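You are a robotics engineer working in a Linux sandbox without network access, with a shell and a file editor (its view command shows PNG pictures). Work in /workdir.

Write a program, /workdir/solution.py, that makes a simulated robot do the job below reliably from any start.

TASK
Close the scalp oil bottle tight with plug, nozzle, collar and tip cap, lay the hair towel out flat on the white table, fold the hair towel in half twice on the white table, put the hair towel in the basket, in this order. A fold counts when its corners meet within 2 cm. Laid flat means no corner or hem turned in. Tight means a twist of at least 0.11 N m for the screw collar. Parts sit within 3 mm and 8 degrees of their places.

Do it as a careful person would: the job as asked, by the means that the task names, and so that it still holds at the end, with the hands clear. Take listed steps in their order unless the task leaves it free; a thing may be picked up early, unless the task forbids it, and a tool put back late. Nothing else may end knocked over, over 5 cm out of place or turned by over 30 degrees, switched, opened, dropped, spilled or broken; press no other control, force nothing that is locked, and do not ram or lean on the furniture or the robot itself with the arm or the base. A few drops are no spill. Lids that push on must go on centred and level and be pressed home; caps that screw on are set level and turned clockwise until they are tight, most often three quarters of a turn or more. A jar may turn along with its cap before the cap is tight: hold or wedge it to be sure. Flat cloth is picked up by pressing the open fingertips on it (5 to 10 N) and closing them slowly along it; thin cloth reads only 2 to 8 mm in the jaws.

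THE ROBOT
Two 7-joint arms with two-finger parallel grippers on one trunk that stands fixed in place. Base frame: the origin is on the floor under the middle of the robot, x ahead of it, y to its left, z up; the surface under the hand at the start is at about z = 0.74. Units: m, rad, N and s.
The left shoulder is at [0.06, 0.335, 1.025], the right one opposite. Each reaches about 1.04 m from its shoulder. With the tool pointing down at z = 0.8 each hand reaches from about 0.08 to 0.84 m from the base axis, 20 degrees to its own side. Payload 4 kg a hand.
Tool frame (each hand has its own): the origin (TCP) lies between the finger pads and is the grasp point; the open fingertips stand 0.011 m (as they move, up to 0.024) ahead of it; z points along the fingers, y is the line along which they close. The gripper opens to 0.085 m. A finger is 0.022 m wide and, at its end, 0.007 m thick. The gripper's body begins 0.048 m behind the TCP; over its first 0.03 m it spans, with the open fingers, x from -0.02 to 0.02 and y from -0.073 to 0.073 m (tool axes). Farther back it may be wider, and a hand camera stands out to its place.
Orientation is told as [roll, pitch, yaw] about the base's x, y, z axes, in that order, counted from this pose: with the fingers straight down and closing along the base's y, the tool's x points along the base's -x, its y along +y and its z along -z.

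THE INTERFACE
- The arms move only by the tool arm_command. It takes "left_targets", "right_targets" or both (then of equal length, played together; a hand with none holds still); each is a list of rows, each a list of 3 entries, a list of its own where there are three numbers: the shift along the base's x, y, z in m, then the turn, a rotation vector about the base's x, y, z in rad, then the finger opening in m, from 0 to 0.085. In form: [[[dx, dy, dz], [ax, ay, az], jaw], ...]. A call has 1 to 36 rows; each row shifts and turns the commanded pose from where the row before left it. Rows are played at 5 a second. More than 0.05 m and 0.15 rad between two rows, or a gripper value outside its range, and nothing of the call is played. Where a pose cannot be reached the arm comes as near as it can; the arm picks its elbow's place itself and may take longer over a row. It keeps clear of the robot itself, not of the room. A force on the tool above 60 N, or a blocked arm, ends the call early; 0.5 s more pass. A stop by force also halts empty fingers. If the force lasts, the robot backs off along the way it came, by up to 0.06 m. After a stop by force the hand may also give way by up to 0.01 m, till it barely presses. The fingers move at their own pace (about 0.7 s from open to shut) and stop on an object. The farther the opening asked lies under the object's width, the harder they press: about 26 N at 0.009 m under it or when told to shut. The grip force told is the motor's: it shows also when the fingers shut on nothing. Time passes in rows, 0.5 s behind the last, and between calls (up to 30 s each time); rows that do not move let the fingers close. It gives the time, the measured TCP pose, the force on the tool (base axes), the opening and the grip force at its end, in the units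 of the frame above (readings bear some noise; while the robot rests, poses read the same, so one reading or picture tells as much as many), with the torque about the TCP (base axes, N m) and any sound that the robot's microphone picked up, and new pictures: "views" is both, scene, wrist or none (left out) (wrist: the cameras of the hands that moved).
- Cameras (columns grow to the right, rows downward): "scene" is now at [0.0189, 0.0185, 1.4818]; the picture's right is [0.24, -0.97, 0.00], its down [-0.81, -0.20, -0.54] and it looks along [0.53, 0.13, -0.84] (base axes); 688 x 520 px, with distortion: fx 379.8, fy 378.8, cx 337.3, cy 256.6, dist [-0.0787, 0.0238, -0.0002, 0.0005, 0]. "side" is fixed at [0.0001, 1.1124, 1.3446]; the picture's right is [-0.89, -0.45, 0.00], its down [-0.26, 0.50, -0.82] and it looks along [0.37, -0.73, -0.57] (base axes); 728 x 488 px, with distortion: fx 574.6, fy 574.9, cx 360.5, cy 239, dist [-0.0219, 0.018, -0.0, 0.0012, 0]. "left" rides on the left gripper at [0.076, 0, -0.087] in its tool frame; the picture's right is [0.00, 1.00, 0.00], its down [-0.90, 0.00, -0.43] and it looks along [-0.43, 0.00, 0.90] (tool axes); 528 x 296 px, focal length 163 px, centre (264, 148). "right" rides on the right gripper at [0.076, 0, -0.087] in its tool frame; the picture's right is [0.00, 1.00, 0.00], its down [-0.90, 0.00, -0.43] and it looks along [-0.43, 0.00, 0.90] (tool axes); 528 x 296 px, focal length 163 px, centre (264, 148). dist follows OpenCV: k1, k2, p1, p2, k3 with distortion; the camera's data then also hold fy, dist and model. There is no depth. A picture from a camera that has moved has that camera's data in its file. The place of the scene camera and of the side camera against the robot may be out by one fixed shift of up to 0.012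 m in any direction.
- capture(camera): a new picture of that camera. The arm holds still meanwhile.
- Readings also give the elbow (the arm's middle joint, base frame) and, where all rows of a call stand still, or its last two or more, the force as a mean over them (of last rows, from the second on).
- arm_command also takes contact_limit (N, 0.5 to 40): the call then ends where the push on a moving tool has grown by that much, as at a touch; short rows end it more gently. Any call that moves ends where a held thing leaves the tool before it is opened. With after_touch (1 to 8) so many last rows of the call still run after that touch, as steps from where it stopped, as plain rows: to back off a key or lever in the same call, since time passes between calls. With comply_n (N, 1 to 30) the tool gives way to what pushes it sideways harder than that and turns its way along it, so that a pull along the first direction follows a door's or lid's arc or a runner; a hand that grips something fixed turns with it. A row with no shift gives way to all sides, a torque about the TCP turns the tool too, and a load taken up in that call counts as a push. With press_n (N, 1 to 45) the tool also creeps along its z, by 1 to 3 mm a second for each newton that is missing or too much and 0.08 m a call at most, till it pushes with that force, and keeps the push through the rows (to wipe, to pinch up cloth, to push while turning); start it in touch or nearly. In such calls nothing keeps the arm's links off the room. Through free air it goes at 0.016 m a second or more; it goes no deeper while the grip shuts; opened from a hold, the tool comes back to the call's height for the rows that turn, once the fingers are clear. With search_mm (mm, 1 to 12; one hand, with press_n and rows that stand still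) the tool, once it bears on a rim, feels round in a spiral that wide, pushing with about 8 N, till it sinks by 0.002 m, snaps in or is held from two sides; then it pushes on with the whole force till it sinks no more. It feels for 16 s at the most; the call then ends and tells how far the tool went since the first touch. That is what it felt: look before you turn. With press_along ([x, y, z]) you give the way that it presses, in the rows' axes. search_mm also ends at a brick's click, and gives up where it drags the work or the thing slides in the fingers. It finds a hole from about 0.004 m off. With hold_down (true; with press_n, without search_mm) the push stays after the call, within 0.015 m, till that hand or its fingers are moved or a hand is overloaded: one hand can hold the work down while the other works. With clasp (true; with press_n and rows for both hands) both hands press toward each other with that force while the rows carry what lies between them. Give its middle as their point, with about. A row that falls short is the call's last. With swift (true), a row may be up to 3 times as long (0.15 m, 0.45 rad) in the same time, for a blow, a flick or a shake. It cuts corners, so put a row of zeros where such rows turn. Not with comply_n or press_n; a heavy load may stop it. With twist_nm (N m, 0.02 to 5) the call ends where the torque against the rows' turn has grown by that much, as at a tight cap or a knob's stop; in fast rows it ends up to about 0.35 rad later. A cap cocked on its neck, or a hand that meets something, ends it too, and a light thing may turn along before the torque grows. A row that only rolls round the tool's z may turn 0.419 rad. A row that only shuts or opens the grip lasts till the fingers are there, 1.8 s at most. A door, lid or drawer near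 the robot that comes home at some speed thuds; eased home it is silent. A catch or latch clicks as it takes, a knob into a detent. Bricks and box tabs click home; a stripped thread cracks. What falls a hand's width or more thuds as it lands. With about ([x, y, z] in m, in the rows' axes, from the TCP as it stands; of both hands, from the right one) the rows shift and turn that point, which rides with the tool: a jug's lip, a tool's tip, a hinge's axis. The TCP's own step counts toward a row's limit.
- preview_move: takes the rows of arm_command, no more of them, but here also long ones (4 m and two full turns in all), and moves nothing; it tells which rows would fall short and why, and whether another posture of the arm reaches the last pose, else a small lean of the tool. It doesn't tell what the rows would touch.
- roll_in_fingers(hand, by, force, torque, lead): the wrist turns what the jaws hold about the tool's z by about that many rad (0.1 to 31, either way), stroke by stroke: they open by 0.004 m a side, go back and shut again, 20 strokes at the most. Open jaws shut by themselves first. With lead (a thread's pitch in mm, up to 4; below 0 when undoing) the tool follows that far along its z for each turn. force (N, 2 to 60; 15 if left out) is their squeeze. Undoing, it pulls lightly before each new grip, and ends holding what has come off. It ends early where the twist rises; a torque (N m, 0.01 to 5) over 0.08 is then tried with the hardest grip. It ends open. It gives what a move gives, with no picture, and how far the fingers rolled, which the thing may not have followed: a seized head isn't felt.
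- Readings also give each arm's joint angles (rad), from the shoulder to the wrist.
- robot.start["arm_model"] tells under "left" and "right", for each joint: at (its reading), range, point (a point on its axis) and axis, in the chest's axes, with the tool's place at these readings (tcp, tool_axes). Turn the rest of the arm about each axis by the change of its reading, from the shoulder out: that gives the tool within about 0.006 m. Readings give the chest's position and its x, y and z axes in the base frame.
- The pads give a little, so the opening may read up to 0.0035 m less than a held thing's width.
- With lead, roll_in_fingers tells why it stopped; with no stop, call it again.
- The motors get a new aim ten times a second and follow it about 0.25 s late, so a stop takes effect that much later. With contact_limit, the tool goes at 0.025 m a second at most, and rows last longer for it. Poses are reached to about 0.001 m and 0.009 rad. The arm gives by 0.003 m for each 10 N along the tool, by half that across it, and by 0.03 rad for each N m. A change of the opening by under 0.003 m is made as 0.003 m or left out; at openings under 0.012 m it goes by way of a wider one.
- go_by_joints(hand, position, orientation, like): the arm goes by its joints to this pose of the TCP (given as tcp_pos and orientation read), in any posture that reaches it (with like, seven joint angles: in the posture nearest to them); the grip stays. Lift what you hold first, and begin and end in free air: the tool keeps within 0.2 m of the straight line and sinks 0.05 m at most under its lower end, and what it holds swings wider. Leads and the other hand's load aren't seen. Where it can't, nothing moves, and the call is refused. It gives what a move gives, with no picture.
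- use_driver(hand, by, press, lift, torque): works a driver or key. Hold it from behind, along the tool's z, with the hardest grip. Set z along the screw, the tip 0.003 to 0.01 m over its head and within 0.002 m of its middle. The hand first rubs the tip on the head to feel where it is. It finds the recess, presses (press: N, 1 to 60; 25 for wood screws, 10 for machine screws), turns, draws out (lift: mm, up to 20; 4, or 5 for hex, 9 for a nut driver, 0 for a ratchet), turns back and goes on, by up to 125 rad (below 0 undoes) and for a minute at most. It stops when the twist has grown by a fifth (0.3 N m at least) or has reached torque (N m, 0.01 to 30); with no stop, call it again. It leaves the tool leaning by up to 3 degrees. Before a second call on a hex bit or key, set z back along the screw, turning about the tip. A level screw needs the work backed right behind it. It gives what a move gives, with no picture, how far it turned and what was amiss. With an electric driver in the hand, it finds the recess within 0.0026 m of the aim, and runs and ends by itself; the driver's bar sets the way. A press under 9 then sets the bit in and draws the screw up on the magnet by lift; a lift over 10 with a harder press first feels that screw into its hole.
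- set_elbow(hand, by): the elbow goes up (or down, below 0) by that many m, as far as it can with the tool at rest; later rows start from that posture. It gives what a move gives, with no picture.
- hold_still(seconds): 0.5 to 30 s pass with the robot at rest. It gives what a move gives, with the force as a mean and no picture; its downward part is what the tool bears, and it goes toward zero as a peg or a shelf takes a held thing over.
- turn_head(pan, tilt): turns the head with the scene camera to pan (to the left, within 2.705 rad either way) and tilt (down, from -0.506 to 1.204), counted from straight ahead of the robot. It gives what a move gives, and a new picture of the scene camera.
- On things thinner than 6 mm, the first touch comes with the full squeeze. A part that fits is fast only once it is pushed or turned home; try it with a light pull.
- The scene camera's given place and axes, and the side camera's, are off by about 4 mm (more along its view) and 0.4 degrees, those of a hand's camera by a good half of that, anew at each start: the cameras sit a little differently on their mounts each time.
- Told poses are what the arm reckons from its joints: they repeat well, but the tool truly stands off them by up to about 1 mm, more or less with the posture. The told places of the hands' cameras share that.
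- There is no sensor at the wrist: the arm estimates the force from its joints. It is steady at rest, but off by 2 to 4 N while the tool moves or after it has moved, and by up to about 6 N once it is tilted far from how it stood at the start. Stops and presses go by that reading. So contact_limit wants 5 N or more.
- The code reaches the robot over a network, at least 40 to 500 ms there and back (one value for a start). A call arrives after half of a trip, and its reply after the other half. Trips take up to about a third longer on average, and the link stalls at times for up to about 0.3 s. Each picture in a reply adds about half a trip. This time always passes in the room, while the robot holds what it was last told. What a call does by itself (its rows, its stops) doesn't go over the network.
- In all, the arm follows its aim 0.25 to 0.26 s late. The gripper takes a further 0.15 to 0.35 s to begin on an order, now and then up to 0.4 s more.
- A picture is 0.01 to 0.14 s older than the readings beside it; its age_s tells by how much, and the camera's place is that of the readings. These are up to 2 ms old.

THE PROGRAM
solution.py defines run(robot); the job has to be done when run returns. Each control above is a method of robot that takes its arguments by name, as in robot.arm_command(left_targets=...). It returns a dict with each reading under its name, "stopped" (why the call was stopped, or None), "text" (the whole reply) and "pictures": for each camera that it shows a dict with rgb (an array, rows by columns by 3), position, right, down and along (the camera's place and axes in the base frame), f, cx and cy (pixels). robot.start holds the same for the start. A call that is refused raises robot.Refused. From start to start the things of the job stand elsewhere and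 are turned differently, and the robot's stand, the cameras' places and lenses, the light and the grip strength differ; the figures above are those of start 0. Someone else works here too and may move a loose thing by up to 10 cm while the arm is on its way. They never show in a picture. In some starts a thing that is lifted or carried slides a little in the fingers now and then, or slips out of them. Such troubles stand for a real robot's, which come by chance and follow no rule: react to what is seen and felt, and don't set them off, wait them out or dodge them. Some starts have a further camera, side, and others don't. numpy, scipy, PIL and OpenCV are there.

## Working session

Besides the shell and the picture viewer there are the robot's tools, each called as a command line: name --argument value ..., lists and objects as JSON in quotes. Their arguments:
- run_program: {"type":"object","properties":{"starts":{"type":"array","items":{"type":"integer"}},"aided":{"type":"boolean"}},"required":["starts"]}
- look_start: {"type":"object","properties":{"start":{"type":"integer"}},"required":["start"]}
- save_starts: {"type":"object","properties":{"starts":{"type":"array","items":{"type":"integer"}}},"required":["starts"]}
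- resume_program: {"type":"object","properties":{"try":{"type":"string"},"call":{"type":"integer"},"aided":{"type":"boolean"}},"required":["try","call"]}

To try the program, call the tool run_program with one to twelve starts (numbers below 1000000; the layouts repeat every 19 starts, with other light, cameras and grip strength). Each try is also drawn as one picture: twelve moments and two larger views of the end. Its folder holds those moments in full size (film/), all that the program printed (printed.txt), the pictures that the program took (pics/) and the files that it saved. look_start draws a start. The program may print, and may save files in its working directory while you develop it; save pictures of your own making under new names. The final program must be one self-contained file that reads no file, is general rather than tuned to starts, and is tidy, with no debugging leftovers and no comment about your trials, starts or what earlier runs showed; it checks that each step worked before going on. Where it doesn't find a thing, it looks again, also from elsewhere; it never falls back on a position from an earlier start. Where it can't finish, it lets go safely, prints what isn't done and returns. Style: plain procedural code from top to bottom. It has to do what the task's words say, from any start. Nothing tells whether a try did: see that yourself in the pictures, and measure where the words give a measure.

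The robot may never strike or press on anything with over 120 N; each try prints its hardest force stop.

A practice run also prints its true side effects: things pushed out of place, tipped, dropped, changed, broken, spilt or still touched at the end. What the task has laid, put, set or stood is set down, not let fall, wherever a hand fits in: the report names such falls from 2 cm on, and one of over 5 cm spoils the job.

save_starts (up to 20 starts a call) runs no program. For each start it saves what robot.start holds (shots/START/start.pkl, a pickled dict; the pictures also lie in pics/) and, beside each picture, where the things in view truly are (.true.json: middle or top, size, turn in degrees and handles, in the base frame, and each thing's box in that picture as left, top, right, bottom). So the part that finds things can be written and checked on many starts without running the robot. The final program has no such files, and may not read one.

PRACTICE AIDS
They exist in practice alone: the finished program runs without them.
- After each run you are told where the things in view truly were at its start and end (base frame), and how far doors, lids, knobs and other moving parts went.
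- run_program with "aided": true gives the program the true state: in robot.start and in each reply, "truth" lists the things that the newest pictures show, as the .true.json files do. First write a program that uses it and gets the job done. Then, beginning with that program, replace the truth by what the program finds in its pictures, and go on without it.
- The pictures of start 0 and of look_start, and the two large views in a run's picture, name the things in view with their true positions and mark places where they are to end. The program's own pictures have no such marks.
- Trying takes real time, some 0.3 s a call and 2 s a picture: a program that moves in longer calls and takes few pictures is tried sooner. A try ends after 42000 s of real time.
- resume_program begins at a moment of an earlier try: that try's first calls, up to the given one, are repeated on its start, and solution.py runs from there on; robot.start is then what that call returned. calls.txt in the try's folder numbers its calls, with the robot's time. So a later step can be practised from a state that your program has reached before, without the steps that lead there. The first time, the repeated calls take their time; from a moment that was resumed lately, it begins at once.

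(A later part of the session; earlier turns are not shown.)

```bash
cd /workdir; cat dev/s5.py dev/dbg2.py dev/ids.py dev/rf.py dev/rb.py; ls runs | tail -30
```

```text
# The job

def do_job(robot):
    """Does the steps in their order, and starts over with the towel where a fold comes undone. Gives how many are done."""
    if not survey(robot):
        print("The towel, the tray or the basket is not to be seen.")
        return 0
    if not close_bottle(robot):
        return 0
    log("BOTTLE", now["clock"])
    for _ in range(4):
        outline = flatten(robot)
        if outline is None:
            return 1
        log("FLAT", now["clock"])
        for folds in (0, 1):
            if outline is not None:
                outline = fold(robot, outline, folds)
        if outline is not None and stow(robot, outline):
            return 4
    return 2 if outline is None else 3


def hands_off(robot):
    """Sets down what is still held, opens the fingers and draws the hands back."""
    for hand in filter(holds, HANDS):
        move(robot, hand, shifted(pose_of(hand), dz=TABLE + 0.03 - tcp(hand)[2]), step=0.005, contact_limit=8)
    for hand in HANDS:
        if tcp(hand)[2] < CLEAR - 0.01 or not jaws[hand]:
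            play(robot, {hand: still(OPEN)})
            move(robot, hand, shifted(pose_of(hand), *(-0.1 * tool_axes(pose_of(hand))[:, 2])))


def run(robot):
    steps = ("close the bottle", "lay the towel out flat", "fold it twice", "put it in the basket")
    done = 0
    try:
        done = do_job(robot)
    except robot.Refused as refusal:
        print("The robot refused a move:", refusal)
    hands_off(robot)
    print("Not done: " + ", ".join(steps[done:]) + "." if steps[done:] else "The job is done.")


import time
T0 = time.time()
V = {"peek": True, "miss": {}, "thumb": False, "beyond1": (0.035, 0.031), "land1": ((0.075, 0.13), (0.03, 0.075), (0, 0.045)), "sweep1": None}
LOG = open("log.txt", "w")
known = {}
count = [0]


def log(*what):
    print(*what, file=LOG, flush=True)


def brief(reply):
    return [l[:200] for l in reply.get("text", "").split("\n") if l and not any(l.startswith(k) for k in ("clock", "left_", "right_", "chest", "head", "left joints", "right joints"))]


def truth(name):
    return next((t for t in now.get("truth") or [] if name in t["name"]), None)


def watch(reply):
    if reply.get("stopped"):
        log("STOP", reply["clock"], reply["stopped"], *brief(reply))
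    elif any("heard" in l for l in brief(reply)):
        log("SOUND", reply["clock"], *brief(reply))
    if not reply.get("pictures"):
        now["truth"] = None


def shortfall(at, options):
    for hand, goal in at.items():
        miss = pose_of(hand) - goal
        if not now["stopped"] and (np.linalg.norm(miss[:3]) > 0.006 or np.linalg.norm(miss[3:]) > 0.05):
            log("SHORT", now["clock"], hand, goal.round(3).tolist(), miss.round(3).tolist(), now[hand + "_joint angles"], *brief(now))


def show(tag, *hands):
    for hand in hands:
        log(tag, "t", now["clock"], "r", round(time.time() - T0), hand[0], pose_of(hand).round(4).tolist(), "F", now[hand + "_force"], "w", now[hand + "_width"], now[hand + "_finger_force"], *brief(now))


def measured(name, xy, share, coloured=None):
    key = {"bottle": "scalp oil bottle", "closed bottle": "collar", "cap": "tip cap"}.get(name.replace("top ", ""), name.replace("top ", ""))
    t = truth(key)
    log("measured", name, now["clock"], xy.round(4), "share", round(share, 2), coloured, t and ("err", ((xy - t["centre"][:2]) * 1000).round(1).tolist(), "z", t["centre"][2]))


def corners(tag):
    t = truth("hair towel")
    log("  ", tag, now["clock"], t and (np.array(t["own_corners"]) * 1000).round().astype(int).tolist(), t and t["lies_open"], "top", t and t["top_z"])
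    return t and np.array(t["own_corners"])


def carried(hold, options):
    log("carry", now["clock"], [(pose_of(hand).round(3).tolist(), width(hand), now[hand + "_force"]) for hand in hold])
    if options.get("views"):
        corners("carried")


def seen(outline, picture, middle, z):
    count[0] += 1
    steps = np.arange(-0.4, 0.4, CELL)
    xy = np.stack(np.meshgrid(middle[0] - steps, middle[1] - steps, indexing="ij"), -1)
    im = np.nan_to_num(sample(picture, xy, z)).clip(0, 255).astype(np.uint8)[..., ::-1].copy()
    px = lambda p: tuple(int(round(v)) for v in ((middle - p[:2] + 0.4) / CELL)[::-1])
    c = corners("look %d" % count[0])
    if outline is not None:
        for tip in tips_of(outline):
            cv2.circle(im, px(tip["xy"]), 4, (0, 0, 255), 1)
        log("   quad", (four_corners(outline) * 1000).round().astype(int).tolist(), "tips", [(t["xy"].round(3).tolist(), round(float(t["angle"]), 2)) for t in tips_of(outline)], "hems", [(round(h["body"], 1), round(float(h["flaw"]), 3)) for h in straight_hems(outline)])
    if c is not None:
        for p in c:
            cv2.circle(im, px(p), 2, (255, 0, 255), -1)
    cv2.imwrite("look%02d.png" % count[0], im)


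def peek(robot, tag, name):
    key = {"bottle": "scalp oil bottle", "closed bottle": "scalp oil bottle", "cap": "tip cap"}.get(name, name)
    t = next((t for t in robot.capture(camera="left").get("truth") or [] if key in t["name"]), None) if V["peek"] else None
    log("peek", tag, name, now["clock"], width("left"), t and ((t["centre"] - tcp("left") + [0, 0, grip_height(name) - ROUND[name]["height"] / 2 if "bottle" not in name else grip_height(name) - .05]) * 1000).round(1), t and t["tilt"])


IDS = {0: [0.4956, 0.5236], 1: [0.4213, 0.3453], 2: [0.3773, 0.4407], 3: [0.5092, 0.4599], 4: [0.4589, 0.5895], 5: [0.4398, 0.6105], 6: [0.3798, 0.4988], 7: [0.424, 0.4887], 8: [0.4046, 0.463], 9: [0.5095, 0.5709], 10: [0.1635, 0.6577], 11: [0.4874, 0.4708], 12: [0.441, 0.4458], 13: [0.3964, 0.4852], 14: [0.4388, 0.6112], 15: [0.3373, 0.4843], 16: [0.3942, 0.4878], 17: [0.4633, 0.5011], 18: [0.4355, 0.4515]}

def start_id(robot):
    p = np.array(robot.start["left_tcp_pos"][:2])
    return min(IDS, key=lambda i: np.linalg.norm(p - IDS[i]))


_job = do_job


def do_job(robot):
    k = int(robot.start["pictures"]["left"]["rgb"].sum()) % 4
    V["land1"] = ((0.075, 0.13), (0.03, 0.075), (0, 0.045)) if k % 2 == 0 else ((0.075, 0.135), (0.03, 0.09), (0, 0.062))
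    V["sweep1"] = None if k < 2 else np.array([-0.045, 0])
    log("START", k, V["land1"][-1], V["sweep1"])
    return _job(robot)


def do_job(robot):
    sid = start_id(robot)
    k = int(abs(robot.start["left_tcp_pos"][0] * 1e4 + robot.start["pictures"]["left"]["rgb"].sum()))
    way = toward(sid * 2.4)
    if sid % 3 == 1:
        V["miss"] = {name: 0.0022 * spun(way, i) for i, name in enumerate(PARTS)}
    V["thumb"] = sid % 4 == 2
    log("START", sid, V["miss"], V["thumb"])
    if not survey(robot):
        return 0
    log("survey", mounts, place["edge"], place["towel"], place["tray"], place["basket"], [(t["name"], t.get("centre")) for t in now.get("truth") or []])
    ok = close_bottle(robot)
    log("BOTTLE", ok, now["clock"])
    return 4 * ok
035_start2
035_start3
035_start4
035_start5
035_start6
035_start7
036_start19
036_start20
036_start21
036_start22
036_start23
036_start24
036_start25
036_start26
036_start29
036_start33
036_start34
036_start36
040_start20
040_start23
040_start29
040_start38
040_start40
040_start43
040_start45
040_start46
040_start47
040_start49
040_start52
040_start53
```

```bash
cd /workdir; python3 tools/folds.py 040 2>&1 | cut -c1-260; cat tools/folds.py; ls runs/040_start40
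```

```text
20 3  T D N? L N FLAT@470 D1[229,298,226,308],013 D2[229,151,226,158],0102
       F1 R[16,-17] L[-4,14] | F2 x[-6,11,-7] y[13,-3,10] =23 | END x[-87,-87,-92] y[161,133,153] =183
23 1  T D N? L FLAT@396 D1[228,298,223,307],0111 D2[228,143,228,158],0054
       F1 R[12,-13] L[-3,12] | F2 x[-3,16,-1] y[13,0,8] =23 | END x[-6,2,-5] y[12,-4,7] =17
29 0  T D N? L N FLAT@445 D1[22,299,225,309],007 D2[229,154,23,158],0105
       F1 R[5,15] L[-1,13] | F2 x[-1,1,-9] y[13,-8,6] =21 | END x[13,5,3] y[19,-1,11] =23
38 1  T D N? L FLAT@436 D1[228,298,223,303],0109 D2[227,141,227,159],0068 T T T miss T miss T T D N? L FLAT@879 D1[227,298,225,303],0113 D2[227,143,227,158],0078
       F1 R[12,-14] L[-6,11] | F2 x[-7,7,-6] y[11,-9,6] =24 | F1 R[15,-15] L[-8,12] | F2 x[-9,11,-7] y[12,-3,11] =25 | END x[-62,-63,-67] y[10,-17,4] =67
40 3  
       
43 0  T D N? D N FLAT@425 D1[22,299,223,307],0082 D2[233,151,225,165],0077
       F1 R[7,14] L[4,11] | F2 x[3,-2,1] y[11,19,6] =19 | END x[5,14,3] y[13,22,9] =26
45 0  T D N? L FLAT@458 D1[219,299,221,305],0062 D2[225,153,226,158],008
       F1 R[-7,-13] L[-2,13] | F2 x[-1,-4,-9] y[13,-15,3] =28 | END x[-8,-11,-17] y[11,-13,-1] =24
46 0  T D N? L FLAT@414 D1[22,298,223,306],0089 D2[227,154,231,163],0104
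       F1 R[2,16] L[2,12] | F2 x[1,-11,1] y[13,13,1] =17 | END x[9,0,2] y[14,14,0] =16
47 1  T D N? L FLAT@381 D1[229,299,221,306],0124 D2[228,146,226,158],0077
       F1 R[13,-16] L[-4,17] | F2 x[-4,14,-6] y[16,2,9] =22 | END x[-12,-8,-13] y[14,-3,7] =18
49 2  T D N? L FLAT@446 D1[219,299,221,302],0067 D2[229,155,228,156],0124
       F1 R[12,13] L[7,8] | F2 x[3,-9,0] y[9,8,-11] =21 | END x[2,-5,-3] y[13,11,-13] =26
52 1  T D N? T D N? L FLAT@540 D1[228,298,221,303],0092 D2[224,145,225,158],0064
       F1 R[-10,15] L[-5,12] | F2 x[-6,-7,6] y[11,13,-4] =21 | END x[-12,-13,-10] y[14,14,-4] =19
53 3  T D N? L FLAT@400 D1[229,297,22,305],011 D2[225,146,226,157],0058
       F1 R[12,-13] L[-2,13] | F2 x[-2,14,1] y[14,0,15] =21 | END x[-1,0,-1] y[17,-1,16] =18
import sys,re,glob,json,numpy as np
for d in sorted(glob.glob('runs/%s_start*'%sys.argv[1]),key=lambda s:int(s.split('start')[1])):
    L=open(d+'/log.txt').read().split('\n'); acts=[]; last=None; out=[]; order=None
    for i,l in enumerate(L):
        m=re.search(r'(look \d+|END) [\d.]+ (\[\[.*?\]\]) ([\d.]+)',l)
        if m: last=np.array(json.loads(m.group(2)))
        if l.startswith('ACTION'): acts.append({'tip':'T','diagonal':'D'}.get(l.split()[1]) or ('N' if l.split()[2]=='0.0' else 'L')+('' if l.split()[3]=='True' else '?'))
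        if l.startswith('MISSED'): acts.append('miss')
        if l.startswith('RECOVER'): acts.append('rec')
        if l.startswith('FLAT'): acts.append('FLAT@%.0f'%float(l.split()[1]))
        if l.startswith('FOLD'): acts.append(l[3:5]+re.sub(r'\s+',',',L[i+1][9:].replace('0.','')))
        if last is None: continue
        if l.startswith('FOLD1'):
            c=last[np.argsort(last[:,1])]; o=[]
            for p in (c[:2],c[2:]):
                p=p[np.argsort(p[:,2])]; o.append((p[1]-p[0])[:2].tolist())
            out.append('F1 R%s L%s'%tuple(o)); order=[int(np.where((last==p).all(1))[0][0]) for p in (*sorted(c[2:].tolist(),key=lambda p:p[2]),*sorted(c[:2].tolist(),key=lambda p:-p[2]))]
        if order and (l.startswith('FOLD2') or 'in basket? (' in l and '-0.0' in l):
            c=last[order][:,:2]; c=c-c[0]
            out.append('%s x%s y%s =%d'%('F2' if l[0]=='F' else 'END',c[1:,0].tolist(),c[1:,1].tolist(),np.linalg.norm(c[:,None]-c,axis=2).max()))
    print(d.split('start')[1],L[0][6:8],' '.join(acts)); print('      ',' | '.join(out).replace(', ',','))
calls.txt
film
film.png
log.txt
pics
printed.txt
solution.py
```

```bash
cd /workdir; for s in 40 23 29 43; do echo == $s; grep -n -E "closed bottle|BOTTLE|carried (closed )?bottle|measured bottle" runs/040_start$s/log.txt | cut -c1-260; done
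```

```text
== 40
10:measured bottle 14.8 [0.4685 0.515 ] share 0.62 None ('err', [-0.5, 1.0], 'z', 0.794)
12:peek carried bottle 24.6 0.0403 [ 0.1 -0.6 -0.7] 1
15:measured bottle 30.9 [0.3243 0.3939] share 0.6 None ('err', [-0.7, 0.9], 'z', 0.79)
17:measured bottle 38.8 [0.3244 0.3936] share 0.58 None ('err', [-0.6, 0.6], 'z', 0.79)
72:measured closed bottle 283.8 [0.3243 0.3934] share 0.69 None ('err', [0.3, 0.4], 'z', 0.839)
73:gripped closed bottle t 288.5 r 1429 l [0.3251, 0.3932, 0.8516, -5.0602, 0.0044, 0.0005] F [-0.8, -1.2, 0.4] w 0.0295 40.6
74:peek carried closed bottle 292.9 0.0166 [-16.2 -43.2 -11.1] 40
== 23
10:measured bottle 13.5 [0.5184 0.5253] share 0.63 None ('err', [0.4, -0.7], 'z', 0.794)
12:peek carried bottle 22.4 0.0409 [ 1.  -0.1 -0.7] 0
15:measured bottle 28.6 [0.3799 0.393 ] share 0.56 None ('err', [0.9, -0.0], 'z', 0.79)
17:measured bottle 36.1 [0.3795 0.3931] share 0.56 None ('err', [0.5, 0.1], 'z', 0.79)
60:measured closed bottle 217.0 [0.381  0.3926] share 0.7 None ('err', [1.0, -1.4], 'z', 0.839)
61:gripped closed bottle t 221.5 r 1209 l [0.3805, 0.3928, 0.851, -5.1292, 0.0056, -0.0047] F [1.6, 2.0, -2.8] w 0.0293 25.8
62:peek carried closed bottle 225.9 0.0293 [-0.1 -0.6 -0.2] 1
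64:BOTTLE 230.8
== 29
11:measured bottle 22.5 [0.5001 0.5276] share 0.51 None ('err', [0.1, -0.4], 'z', 0.794)
13:peek carried bottle 31.9 0.0405 [ 0.4  0.2 -0.5] 1
16:measured bottle 38.6 [0.3763 0.3887] share 0.51 None ('err', [-0.7, -1.3], 'z', 0.79)
18:measured bottle 46.2 [0.3761 0.3886] share 0.59 None ('err', [-0.9, -1.4], 'z', 0.79)
63:measured closed bottle 226.9 [0.3762 0.3886] share 0.64 None ('err', [0.2, -1.4], 'z', 0.839)
64:gripped closed bottle t 231.5 r 1279 l [0.3758, 0.3888, 0.8509, -5.1292, 0.0006, -0.0036] F [-0.9, 0.2, 0.3] w 0.03 39.2
65:peek carried closed bottle 235.9 0.03 [-0.3  0.7  0.3] 1
66:BOTTLE 241.0
== 43
10:measured bottle 15.0 [0.5588 0.6275] share 0.59 None ('err', [-1.2, 1.5], 'z', 0.794)
12:peek carried bottle 25.5 0.0405 [ 0.6 -0.5  0.2] 0
14:measured bottle 32.1 [0.4267 0.438 ] share 0.59 None ('err', [-2.3, 1.0], 'z', 0.79)
16:measured bottle 39.3 [0.4275 0.4385] share 0.46 None ('err', [-1.5, 1.5], 'z', 0.79)
60:measured closed bottle 214.2 [0.4246 0.439 ] share 0.73 None ('err', [-1.4, 1.0], 'z', 0.839)
61:gripped closed bottle t 218.6 r 1263 l [0.4246, 0.4392, 0.8508, -5.1572, 0.0062, 0.0015] F [0.2, -0.4, 0.5] w 0.0299 26.7
62:peek carried closed bottle 223.8 0.0299 [ 1.1 -1.9  0.3] 1
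63:BOTTLE 228.6
```

```bash
cd /workdir; for s in 23 29 43 40; do echo == $s; sed -n 1,12p runs/040_start$s/log.txt | cut -c1-200; cat runs/040_start$s/printed.txt | cut -c1-400 | head -40; done
```

```text
== 23
START 1 (0, 0.062) None
   dish (0.22, 0.13) (array([0.45937366, 0.53011875]), np.float64(-0.06981317007977318)) 0.71
   dish (0.31, 0.23) (array([ 0.49492899, -0.13661495]), np.float64(0.0)) 0.82
   round 0.042 0.68 [0.5184 0.5261]
   round 0.011 0.84 [0.4514 0.5591]
   round 0.017 1.0 [0.4484 0.5021]
   round 0.03 0.98 [0.3864 0.5091]
   round 0.014 0.79 [0.3924 0.5631]
   round 0.042 0.84 [0.5184 0.5261]
measured bottle 13.5 [0.5184 0.5253] share 0.63 None ('err', [0.4, -0.7], 'z', 0.794)
gripped bottle t 17.7 r 50 l [0.5182, 0.5252, 0.8063, -5.1192, 0.0026, -0.0066] F [0.1, 0.3, 0.2] w 0.0409 26.1
peek carried bottle 22.4 0.0409 [ 1.  -0.1 -0.7] 0
The job is done.
== 29
START 0 (0, 0.045) None
straightened t 7.4 r 18 l [0.5003, 0.2795, 1.1601, -3.138, 0.002, 0.0] F [-2.1, 1.0, 0.2] w 0.0853 0.0
   dish (0.22, 0.13) (array([0.43812969, 0.53654158]), np.float64(-0.17453292519943295)) 0.71
   dish (0.31, 0.23) (array([ 0.49679277, -0.14073946]), np.float64(0.0)) 0.85
   round 0.042 0.73 [0.4981 0.5295]
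   round 0.011 0.84 [0.4341 0.5665]
   round 0.017 1.0 [0.4271 0.5095]
   round 0.03 0.99 [0.3661 0.5185]
   round 0.014 0.8 [0.3751 0.5735]
   round 0.042 0.79 [0.5001 0.5285]
measured bottle 22.5 [0.5001 0.5276] share 0.51 None ('err', [0.1, -0.4], 'z', 0.794)
gripped bottle t 27.5 r 78 l [0.5004, 0.5276, 0.806, -5.1292, 0.0027, -0.0012] F [-1.0, 0.3, 3.4] w 0.0405 37.5
The job is done.
== 43
START 0 (0, 0.045) None
   dish (0.22, 0.13) (array([0.51063684, 0.59675513]), np.float64(0.4188790204786391)) 0.71
   dish (0.31, 0.23) (array([ 0.55163733, -0.09322588]), np.float64(0.0)) 0.71
   round 0.042 0.75 [0.5596 0.6258]
   round 0.011 0.77 [0.4856 0.6218]
   round 0.017 1.0 [0.5106 0.5688]
   round 0.03 0.98 [0.4536 0.5448]
   round 0.014 0.78 [0.4316 0.5948]
   round 0.042 0.8 [0.5586 0.6278]
measured bottle 15.0 [0.5588 0.6275] share 0.59 None ('err', [-1.2, 1.5], 'z', 0.794)
gripped bottle t 19.9 r 58 l [0.5588, 0.6267, 0.8058, -5.1612, -0.0027, -0.0009] F [-0.3, -1.9, 2.1] w 0.0405 25.9
peek carried bottle 25.5 0.0405 [ 0.6 -0.5  0.2] 0
The job is done.
== 40
START 3 (0, 0.062) [-0.045  0.   ]
   dish (0.22, 0.13) (array([0.40669324, 0.51897087]), np.float64(-0.06981317007977318)) 0.69
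   dish (0.31, 0.23) (array([ 0.45108565, -0.13579205]), np.float64(0.0)) 0.78
   round 0.042 0.65 [0.4677 0.515 ]
   round 0.011 0.83 [0.3997 0.548 ]
   round 0.017 1.0 [0.3967 0.491 ]
   round 0.03 0.98 [0.3367 0.496 ]
   round 0.014 0.72 [0.3417 0.551 ]
   round 0.042 0.75 [0.4687 0.515 ]
measured bottle 14.8 [0.4685 0.515 ] share 0.62 None ('err', [-0.5, 1.0], 'z', 0.794)
gripped bottle t 19.9 r 53 l [0.4689, 0.5151, 0.8057, -5.0632, -0.001, -0.0028] F [0.3, -0.5, -0.2] w 0.0403 40.9
peek carried bottle 24.6 0.0403 [ 0.1 -0.6 -0.7] 1
Not done: close the bottle, lay the towel out flat, fold it twice, put it in the basket.
```

View /workdir/runs/040_start40/film.png

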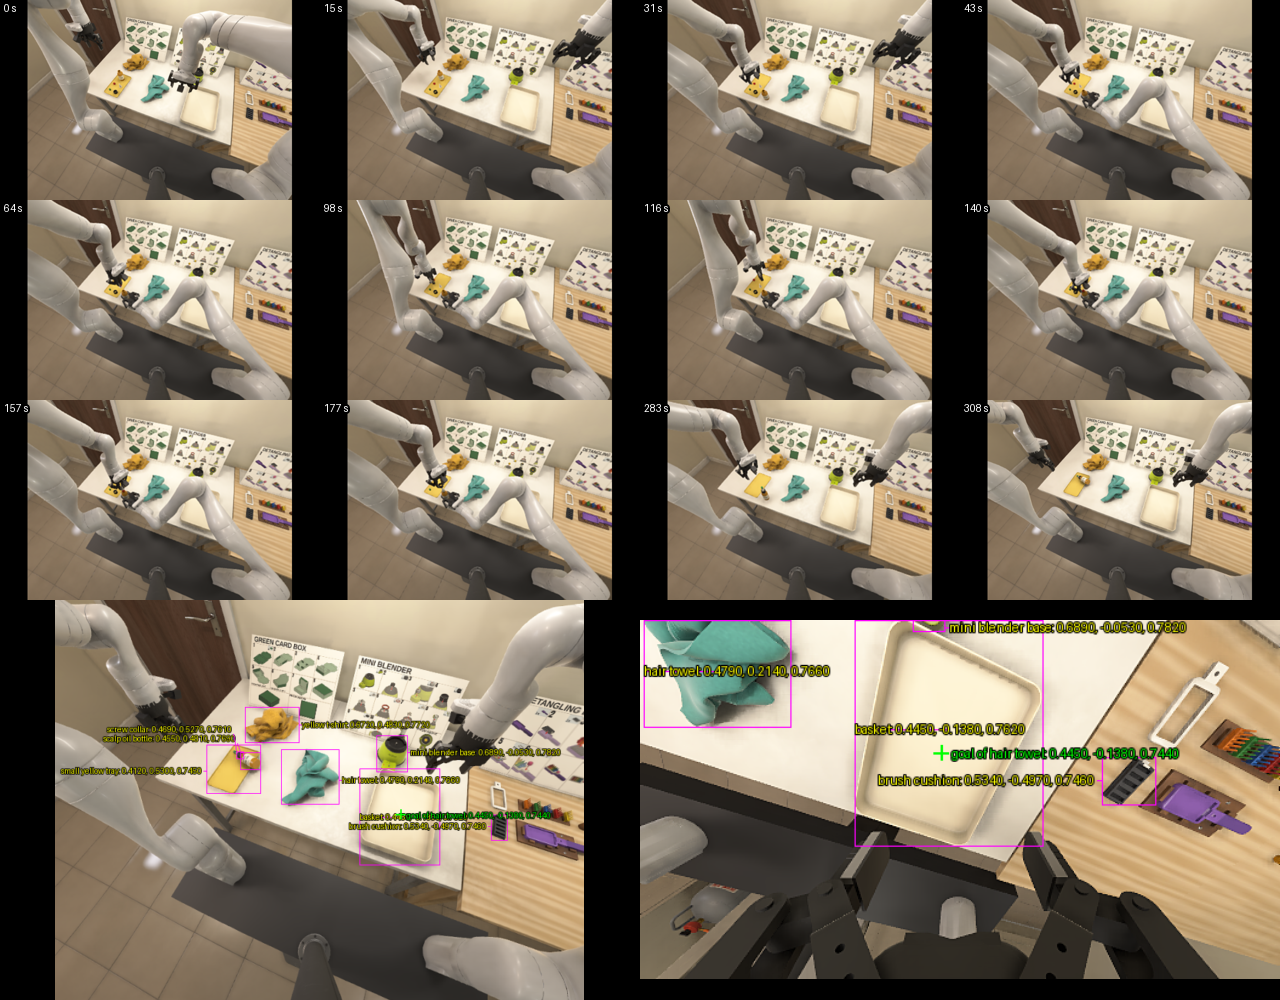

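```bash
cd /workdir; grep -v "   round" runs/040_start40/log.txt | sed -n 8,70p | cut -c1-230; tail -22 runs/040_start40/calls.txt | cut -c1-200
```

```text
measured bottle 30.9 [0.3243 0.3939] share 0.6 None ('err', [-0.7, 0.9], 'z', 0.79)
measured bottle 38.8 [0.3244 0.3936] share 0.58 None ('err', [-0.6, 0.6], 'z', 0.79)
holding t 42.6 r 130 r [0.3223, 0.3878, 0.7877, -1.9199, 1.3962, -0.5117] F [3.6, -0.4, 5.0] w 0.04 39.5
measured top bottle 43.4 [0.3239 0.394 ] share 0.58 1.0 ('err', [-1.1, -0.0], 'z', 0.79)
measured plug 51.2 [0.3999 0.5477] share 0.84 None ('err', [-1.1, 0.7], 'z', 0.753)
gripped plug t 55.1 r 177 l [0.3997, 0.5477, 0.7805, -0.862, 0.0057, 0.001] F [-0.4, 0.1, -0.5] w 0.0112 41.0
peek brought plug 64.9 0.0108 [ 0.   1.5 -4. ] 0
STOP 67.1 stopped in row 4 (left hand): the force on the tool changed by as much as was asked; the commanded pose now lies on the row's line, as far along as the tool got stopped in row 4 (left hand): the force on the tool changed
touch 11.9 t 67.1 r 243 l [0.3243, 0.3939, 0.8788, -5.0662, 0.0003, 0.0009] F [-1.5, -0.5, 1.7] w 0.0108 41.1 stopped in row 4 (left hand): the force on the tool changed by as much as was asked; the commanded pose now lies on the 
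light 11.4 t 68.3 r 249 l [0.3244, 0.3939, 0.8783, -5.0662, 0.0003, 0.0009] F [-2.2, -1.6, 7.7] w 0.0108 40.6
search 10.7 t 85.0 r 331 l [0.3242, 0.3938, 0.8776, -5.0652, -0.0036, -0.004] F [-0.7, -0.8, 7.1] w 0.0108 40.7 the left tool went since the first touch: [0.0, 0.0, -0.0009]
STOP 95.4 stopped in row 14 (left hand): the held thing left the tool; the commanded pose is now the measured one stopped in row 14 (left hand): the held thing left the tool; the commanded pose is now the measured one
measured top bottle 108.4 [0.3239 0.3939] share 0.66 1.0 ('err', [-0.1, 0.9], 'z', 0.79)
measured plug 125.0 [0.4321 0.571 ] share 0.8 None ('err', [0.1, -0.0], 'z', 0.753)
gripped plug t 128.7 r 522 l [0.4321, 0.5711, 0.7801, -5.0562, 0.0031, -0.0032] F [-0.4, -0.3, 0.7] w 0.0115 40.8
peek brought plug 132.8 0.0115 [-0.7 -0.4  0.3] 1
STOP 135.3 stopped in row 6 (left hand): the force on the tool changed by as much as was asked; the commanded pose now lies on the row's line, as far along as the tool got stopped in row 6 (left hand): the force on the tool change
touch 7.4 t 135.3 r 554 l [0.3248, 0.3942, 0.8743, -5.0652, 0.0031, -0.0033] F [-1.5, 0.6, 0.9] w 0.0115 40.5 stopped in row 6 (left hand): the force on the tool changed by as much as was asked; the commanded pose now lies on the 
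light 6.5 t 136.4 r 559 l [0.3247, 0.3943, 0.8734, -5.0652, 0.0008, -0.0035] F [-2.2, -1.7, 9.1] w 0.0115 41.0
SOUND 138.6 heard: snap
pressed 0.2 t 138.6 r 569 l [0.325, 0.3939, 0.8671, -5.0652, 0.0059, -0.0043] F [-5.3, -2.2, 27.2] w 0.0115 40.8 heard: snap
SHORT 141.8 left [0.326, 0.394, 0.93, -5.063, 0.0, -0.0] [-0.002, 0.0, -0.009, 0.0, -0.003, -0.003] [-0.949, 0.157, -0.777, 2.201, 0.145, 0.833, 2.002]
measured top plug 143.1 [0.3242 0.394 ] share 0.76 1.0 ('err', [0.2, 0.0], 'z', 0.841)
measured nozzle 147.2 [0.3968 0.4902] share 0.8 None ('err', [-0.2, 1.2], 'z', 0.763)
gripped nozzle t 151.5 r 624 l [0.3962, 0.4902, 0.772, -3.4572, 0.006, 0.0023] F [0.1, -0.5, -0.2] w 0.0166 41.0
peek brought nozzle 156.8 0.0166 [-0.5 -1.4 -0.1] 1
STOP 159.7 stopped in row 5 (left hand): the force on the tool changed by as much as was asked; the commanded pose now lies on the row's line, as far along as the tool got stopped in row 5 (left hand): the force on the tool change
touch 0.0 t 159.7 r 675 l [0.3241, 0.3938, 0.8697, -5.0652, 0.004, -0.0036] F [-0.1, -0.7, 0.4] w 0.0166 40.8 stopped in row 5 (left hand): the force on the tool changed by as much as was asked; the commanded pose now lies on the 
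light 0.0 t 160.8 r 684 l [0.3243, 0.3936, 0.8697, -5.0652, 0.004, -0.0036] F [-2.0, -0.7, 8.9] w 0.0166 40.4
measured top nozzle 165.1 [0.3236 0.3932] share 0.92 1.0 ('err', [-0.4, 0.2], 'z', 0.861)
measured collar 168.3 [0.3355 0.4957] share 0.61 None ('err', [0.5, 0.7], 'z', 0.753)
gripped collar t 172.0 r 743 l [0.3355, 0.4956, 0.7746, -3.8592, 0.0028, 0.0002] F [0.7, 0.5, -0.3] w 0.0295 40.9
peek brought collar 176.7 0.0295 [-0.1  0.1  0. ] 1
STOP 181.3 stopped in row 16 (left hand): the force on the tool changed by as much as was asked; the commanded pose now lies on the row's line, as far along as the tool got stopped in row 16 (left hand): the force on the tool chan
touch 5.8 t 181.3 r 801 l [0.3245, 0.3935, 0.8663, -5.0632, 0.0054, 0.0002] F [0.7, -0.1, 0.9] w 0.0295 41.0 stopped in row 16 (left hand): the force on the tool changed by as much as was asked; the commanded pose now lies on the 
light 5.8 t 182.4 r 808 l [0.3245, 0.3934, 0.8663, -5.0632, 0.0073, -0.0005] F [-0.8, -0.5, 9.5] w 0.0295 41.3
STOP 252.0 the twist at the wrist rose to the torque asked for fingers rolled: 12.252 strokes: 7 stopped: the twist at the wrist rose to the torque asked for
rolled 0.7 t 252.0 r 1209 l [0.3239, 0.394, 0.8612, -4.1542, 0.0135, -0.0046] F [0.1, 0.2, -1.4] w 0.0443 0.2 fingers rolled: 12.252 strokes: 7 stopped: the twist at the wrist rose to the torque asked for
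measured top collar 256.7 [0.3239 0.3937] share 0.75 1.0 ('err', [-0.1, 0.7], 'z', 0.839)
measured cap 258.9 [0.3405 0.5513] share 0.91 None ('err', [-0.5, 0.3], 'z', 0.752)
gripped cap t 262.8 r 1269 l [0.3402, 0.551, 0.7756, -5.0562, -0.0034, 0.0055] F [0.1, 0.4, -1.0] w 0.013 40.9
peek brought cap 266.5 0.013 [ 0.2 -0.3 -0.7] 0
STOP 269.2 stopped in row 5 (left hand): the force on the tool changed by as much as was asked; the commanded pose now lies on the row's line, as far along as the tool got stopped in row 5 (left hand): the force on the tool change
touch 1.5 t 269.2 r 1321 l [0.3239, 0.3929, 0.9038, -5.0582, 0.0007, 0.0019] F [0.2, -0.1, 0.8] w 0.013 40.9 stopped in row 5 (left hand): the force on the tool changed by as much as was asked; the commanded pose now lies on the r
light 1.0 t 270.3 r 1331 l [0.3245, 0.3929, 0.9033, -5.0582, 0.0026, 0.0012] F [-0.5, 0.3, 7.6] w 0.013 40.4
SOUND 272.5 heard: snap
pressed -0.2 t 272.5 r 1351 l [0.325, 0.3927, 0.9021, -5.0582, 0.0035, 0.0009] F [-2.2, -0.2, 26.1] w 0.013 41.1 heard: snap
SHORT 275.3 left [0.325, 0.393, 0.93, -5.058, 0.0, -0.0] [-0.001, 0.0, -0.009, -0.002, -0.006, -0.002] [-1.356, 0.452, -1.45, 2.194, 0.548, 0.963, 1.503]
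measured top cap 276.7 [0.324  0.3937] share 0.86 1.0 ('err', [-1.0, -0.3], 'z', 0.879)
measured closed bottle 283.8 [0.3243 0.3934] share 0.69 None ('err', [0.3, 0.4], 'z', 0.839)
gripped closed bottle t 288.5 r 1429 l [0.3251, 0.3932, 0.8516, -5.0602, 0.0044, 0.0005] F [-0.8, -1.2, 0.4] w 0.0295 40.6
peek carried closed bottle 292.9 0.0166 [-16.2 -43.2 -11.1] 40
SOUND 294.3 heard: thud
89 269.2 s arm_command
90 270.3 s arm_command
91 272.5 s arm_command
92 274.6 s arm_command
93 275.3 s arm_command
94 276.7 s arm_command
95 278.1 s arm_command
96 283.0 s arm_command
97 283.8 s arm_command
98 285.8 s arm_command
99 286.6 s arm_command
100 288.5 s arm_command
101 289.5 s arm_command
102 292.9 s arm_command
103 292.9 s capture
104 294.3 s arm_command
105 295.5 s arm_command
106 296.8 s arm_command
107 300.6 s arm_command
108 302.2 s arm_command
109 304.7 s arm_command
110 307.5 s arm_command
```

```bash
cd /workdir; for s in 20 38 23 29 43 45 46 47 49 52 53; do echo == $s; awk '/^FOLD2/{f=1} f' runs/040_start$s/log.txt | grep -E "^pinched|^carry|basket\?|STOP" | tail -6 | cut -c1-150; done
```

```text
== 20
   in basket? (np.float64(0.2830000000000007), np.False_)
pinched t 564.5 r 3970 r [0.4179, 0.1172, 0.7725, -1.4357, 0.0313, -0.1633] F [-0.2, 1.7, 15.5] w 0.0152 27.6
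carry 566.5 [([0.41, 0.107, 0.784, -1.431, -0.009, 0.013], 0.0137, [1.1, 0.3, 1.3])]
carry 572.2 [([0.62, -0.292, 1.015, -1.572, -0.004, 0.001], 0.0133, [-0.2, 0.8, -0.9])]
carry 579.8 [([0.438, -0.292, 0.79, -1.573, -0.002, -0.002], 0.0133, [1.0, -0.3, 1.4])]
   in basket? (np.float64(-0.019000027107033426), np.False_)
== 38
   in basket? (np.float64(0.2830000000000007), np.False_)
pinched t 972.1 r 7669 r [0.4083, 0.2171, 0.775, -1.5, 0.0233, -0.1577] F [1.0, 1.6, 16.7] w 0.0148 35.0
carry 973.4 [([0.4, 0.208, 0.783, -1.496, -0.012, 0.006], 0.0132, [1.6, 3.9, 1.9])]
carry 979.3 [([0.618, -0.182, 1.014, -1.536, 0.004, 0.003], 0.0132, [1.9, 3.8, -2.0])]
carry 986.8 [([0.437, -0.188, 0.79, -1.544, 0.002, -0.002], 0.0132, [0.6, 3.3, 1.6])]
   in basket? (np.float64(-0.02700224955192211), np.False_)
== 23
   in basket? (np.float64(0.2830000000000007), np.False_)
pinched t 481.7 r 3425 r [0.4034, 0.2729, 0.7746, -1.5935, 0.0024, -0.1591] F [-1.4, 1.4, 16.3] w 0.0177 24.6
carry 482.6 [([0.398, 0.266, 0.784, -1.593, -0.007, 0.007], 0.0156, [0.3, 2.7, 5.1])]
carry 488.2 [([0.618, -0.137, 1.015, -1.569, -0.002, 0.002], 0.0152, [1.0, 1.0, 0.3])]
carry 495.2 [([0.436, -0.138, 0.79, -1.569, 0.002, 0.002], 0.0152, [1.9, 1.2, 4.3])]
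   in basket? (np.float64(-0.027106847975521167), np.True_)
== 29
   in basket? (np.float64(0.2830000000000007), np.False_)
pinched t 527.9 r 4006 r [0.4006, 0.2711, 0.7741, -1.5213, 0.0242, -0.163] F [-3.8, 1.4, 17.2] w 0.0153 39.0
carry 528.9 [([0.396, 0.261, 0.783, -1.517, -0.017, 0.004], 0.0136, [-0.4, 1.1, 2.1])]
carry 534.5 [([0.63, -0.147, 1.015, -1.573, -0.002, 0.01], 0.0132, [-0.5, 2.4, -0.2])]
carry 541.5 [([0.446, -0.146, 0.79, -1.571, 0.007, -0.003], 0.0132, [0.2, 1.8, 1.8])]
   in basket? (np.float64(-0.029001203811313478), np.True_)
== 43
   in basket? (np.float64(0.2830000000000007), np.False_)
pinched t 507.0 r 4081 r [0.4537, 0.3187, 0.772, -1.8005, 0.0974, -0.1922] F [-1.3, -3.8, 15.1] w 0.0187 23.9
carry 508.0 [([0.447, 0.309, 0.781, -1.802, 0.099, -0.043], 0.018, [0.0, -0.5, 1.4])]
carry 513.6 [([0.677, -0.09, 1.015, -1.766, 0.013, -0.043], 0.0167, [-0.2, 0.5, -0.7])]
carry 520.6 [([0.494, -0.09, 0.79, -1.773, 0.004, 0.001], 0.0167, [2.1, -2.0, 1.0])]
   in basket? (np.float64(-0.019000000000000253), np.True_)
== 45
   in basket? (np.float64(0.2851662049825025), np.False_)
pinched t 556.2 r 3951 r [0.351, 0.2215, 0.7733, -1.5346, 0.0128, -0.1586] F [-2.7, 1.5, 15.8] w 0.0172 28.6
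carry 557.6 [([0.347, 0.214, 0.784, -1.534, -0.009, 0.002], 0.0156, [-0.3, 2.2, 1.5])]
carry 563.5 [([0.58, -0.195, 1.014, -1.602, 0.0, 0.005], 0.0152, [-0.2, 0.5, -1.0])]
carry 572.0 [([0.395, -0.188, 0.79, -1.604, 0.0, 0.002], 0.0152, [0.9, 0.6, 2.6])]
   in basket? (np.float64(-0.02983826270168452), np.True_)
== 46
   in basket? (np.float64(0.2830000000000007), np.False_)
pinched t 506.5 r 3612 r [0.4021, 0.1641, 0.7737, -1.4864, 0.0304, -0.169] F [0.2, 1.2, 15.9] w 0.0163 35.7
carry 508.2 [([0.395, 0.155, 0.782, -1.482, -0.013, 0.01], 0.0141, [1.4, -0.2, 0.5])]
carry 514.0 [([0.618, -0.24, 1.014, -1.569, -0.004, 0.007], 0.0137, [-0.5, 0.5, -1.8])]
carry 521.5 [([0.435, -0.241, 0.791, -1.572, 0.002, -0.003], 0.0137, [-0.3, -1.4, -3.0])]
   in basket? (np.float64(-0.02910708135772895), np.True_)
== 47
   in basket? (np.float64(0.2830000000000007), np.False_)
pinched t 464.9 r 3444 r [0.4012, 0.1636, 0.773, -1.5657, 0.0099, -0.1619] F [-5.1, -1.6, 16.0] w 0.0163 30.7
carry 465.9 [([0.397, 0.157, 0.784, -1.567, -0.009, 0.009], 0.0144, [-1.4, 0.3, -1.6])]
carry 471.5 [([0.631, -0.241, 1.014, -1.571, 0.002, 0.004], 0.0144, [-2.0, 1.1, -2.2])]
carry 478.6 [([0.448, -0.24, 0.79, -1.571, -0.001, 0.0], 0.0144, [0.0, -1.2, 0.2])]
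   in basket? (np.float64(-0.028042136428582345), np.True_)
== 49
   in basket? (np.float64(0.2830000000000007), np.False_)
pinched t 531.9 r 3875 r [0.4059, 0.1201, 0.7739, -1.5344, 0.0109, -0.1607] F [-1.9, -1.7, 16.0] w 0.0163 32.4
carry 534.1 [([0.399, 0.115, 0.785, -1.527, -0.007, 0.002], 0.0131, [2.4, 2.1, 2.7])]
carry 539.7 [([0.625, -0.29, 1.013, -1.574, 0.002, 0.011], 0.0131, [0.0, 0.8, -0.1])]
carry 546.6 [([0.441, -0.29, 0.79, -1.571, 0.002, -0.007], 0.0131, [1.5, -0.3, 1.2])]
   in basket? (np.float64(-0.03365673046012159), np.True_)
== 52
   in basket? (np.float64(0.2830000000000007), np.False_)
pinched t 633.3 r 4538 r [0.4984, 0.2749, 0.7736, -1.6211, 0.055, -0.1658] F [-2.7, -3.1, 17.0] w 0.0157 40.3
carry 634.4 [([0.491, 0.266, 0.78, -1.624, 0.057, -0.04], 0.014, [1.7, 0.0, 1.6])]
carry 640.2 [([0.727, -0.141, 1.013, -1.651, 0.036, -0.122], 0.0135, [0.5, 0.0, -1.5])]
carry 648.4 [([0.545, -0.141, 0.791, -1.651, 0.001, -0.002], 0.0132, [2.8, -1.5, 0.6])]
   in basket? (np.float64(-0.025000000000000258), np.True_)
== 53
   in basket? (np.float64(0.2853818818205482), np.False_)
pinched t 481.8 r 3675 r [0.4033, 0.3237, 0.7737, -1.6852, 0.036, -0.162] F [-2.2, -0.8, 15.7] w 0.0168 29.3
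carry 483.2 [([0.397, 0.317, 0.781, -1.689, 0.066, -0.036], 0.0145, [-1.6, 1.3, 1.7])]
carry 488.8 [([0.629, -0.089, 1.016, -1.646, -0.0, 0.007], 0.0145, [-2.3, 0.4, -0.1])]
carry 495.8 [([0.446, -0.091, 0.791, -1.648, 0.005, -0.0], 0.0145, [1.8, 1.9, 3.4])]
   in basket? (np.float64(-0.029000000000000234), np.True_)
```

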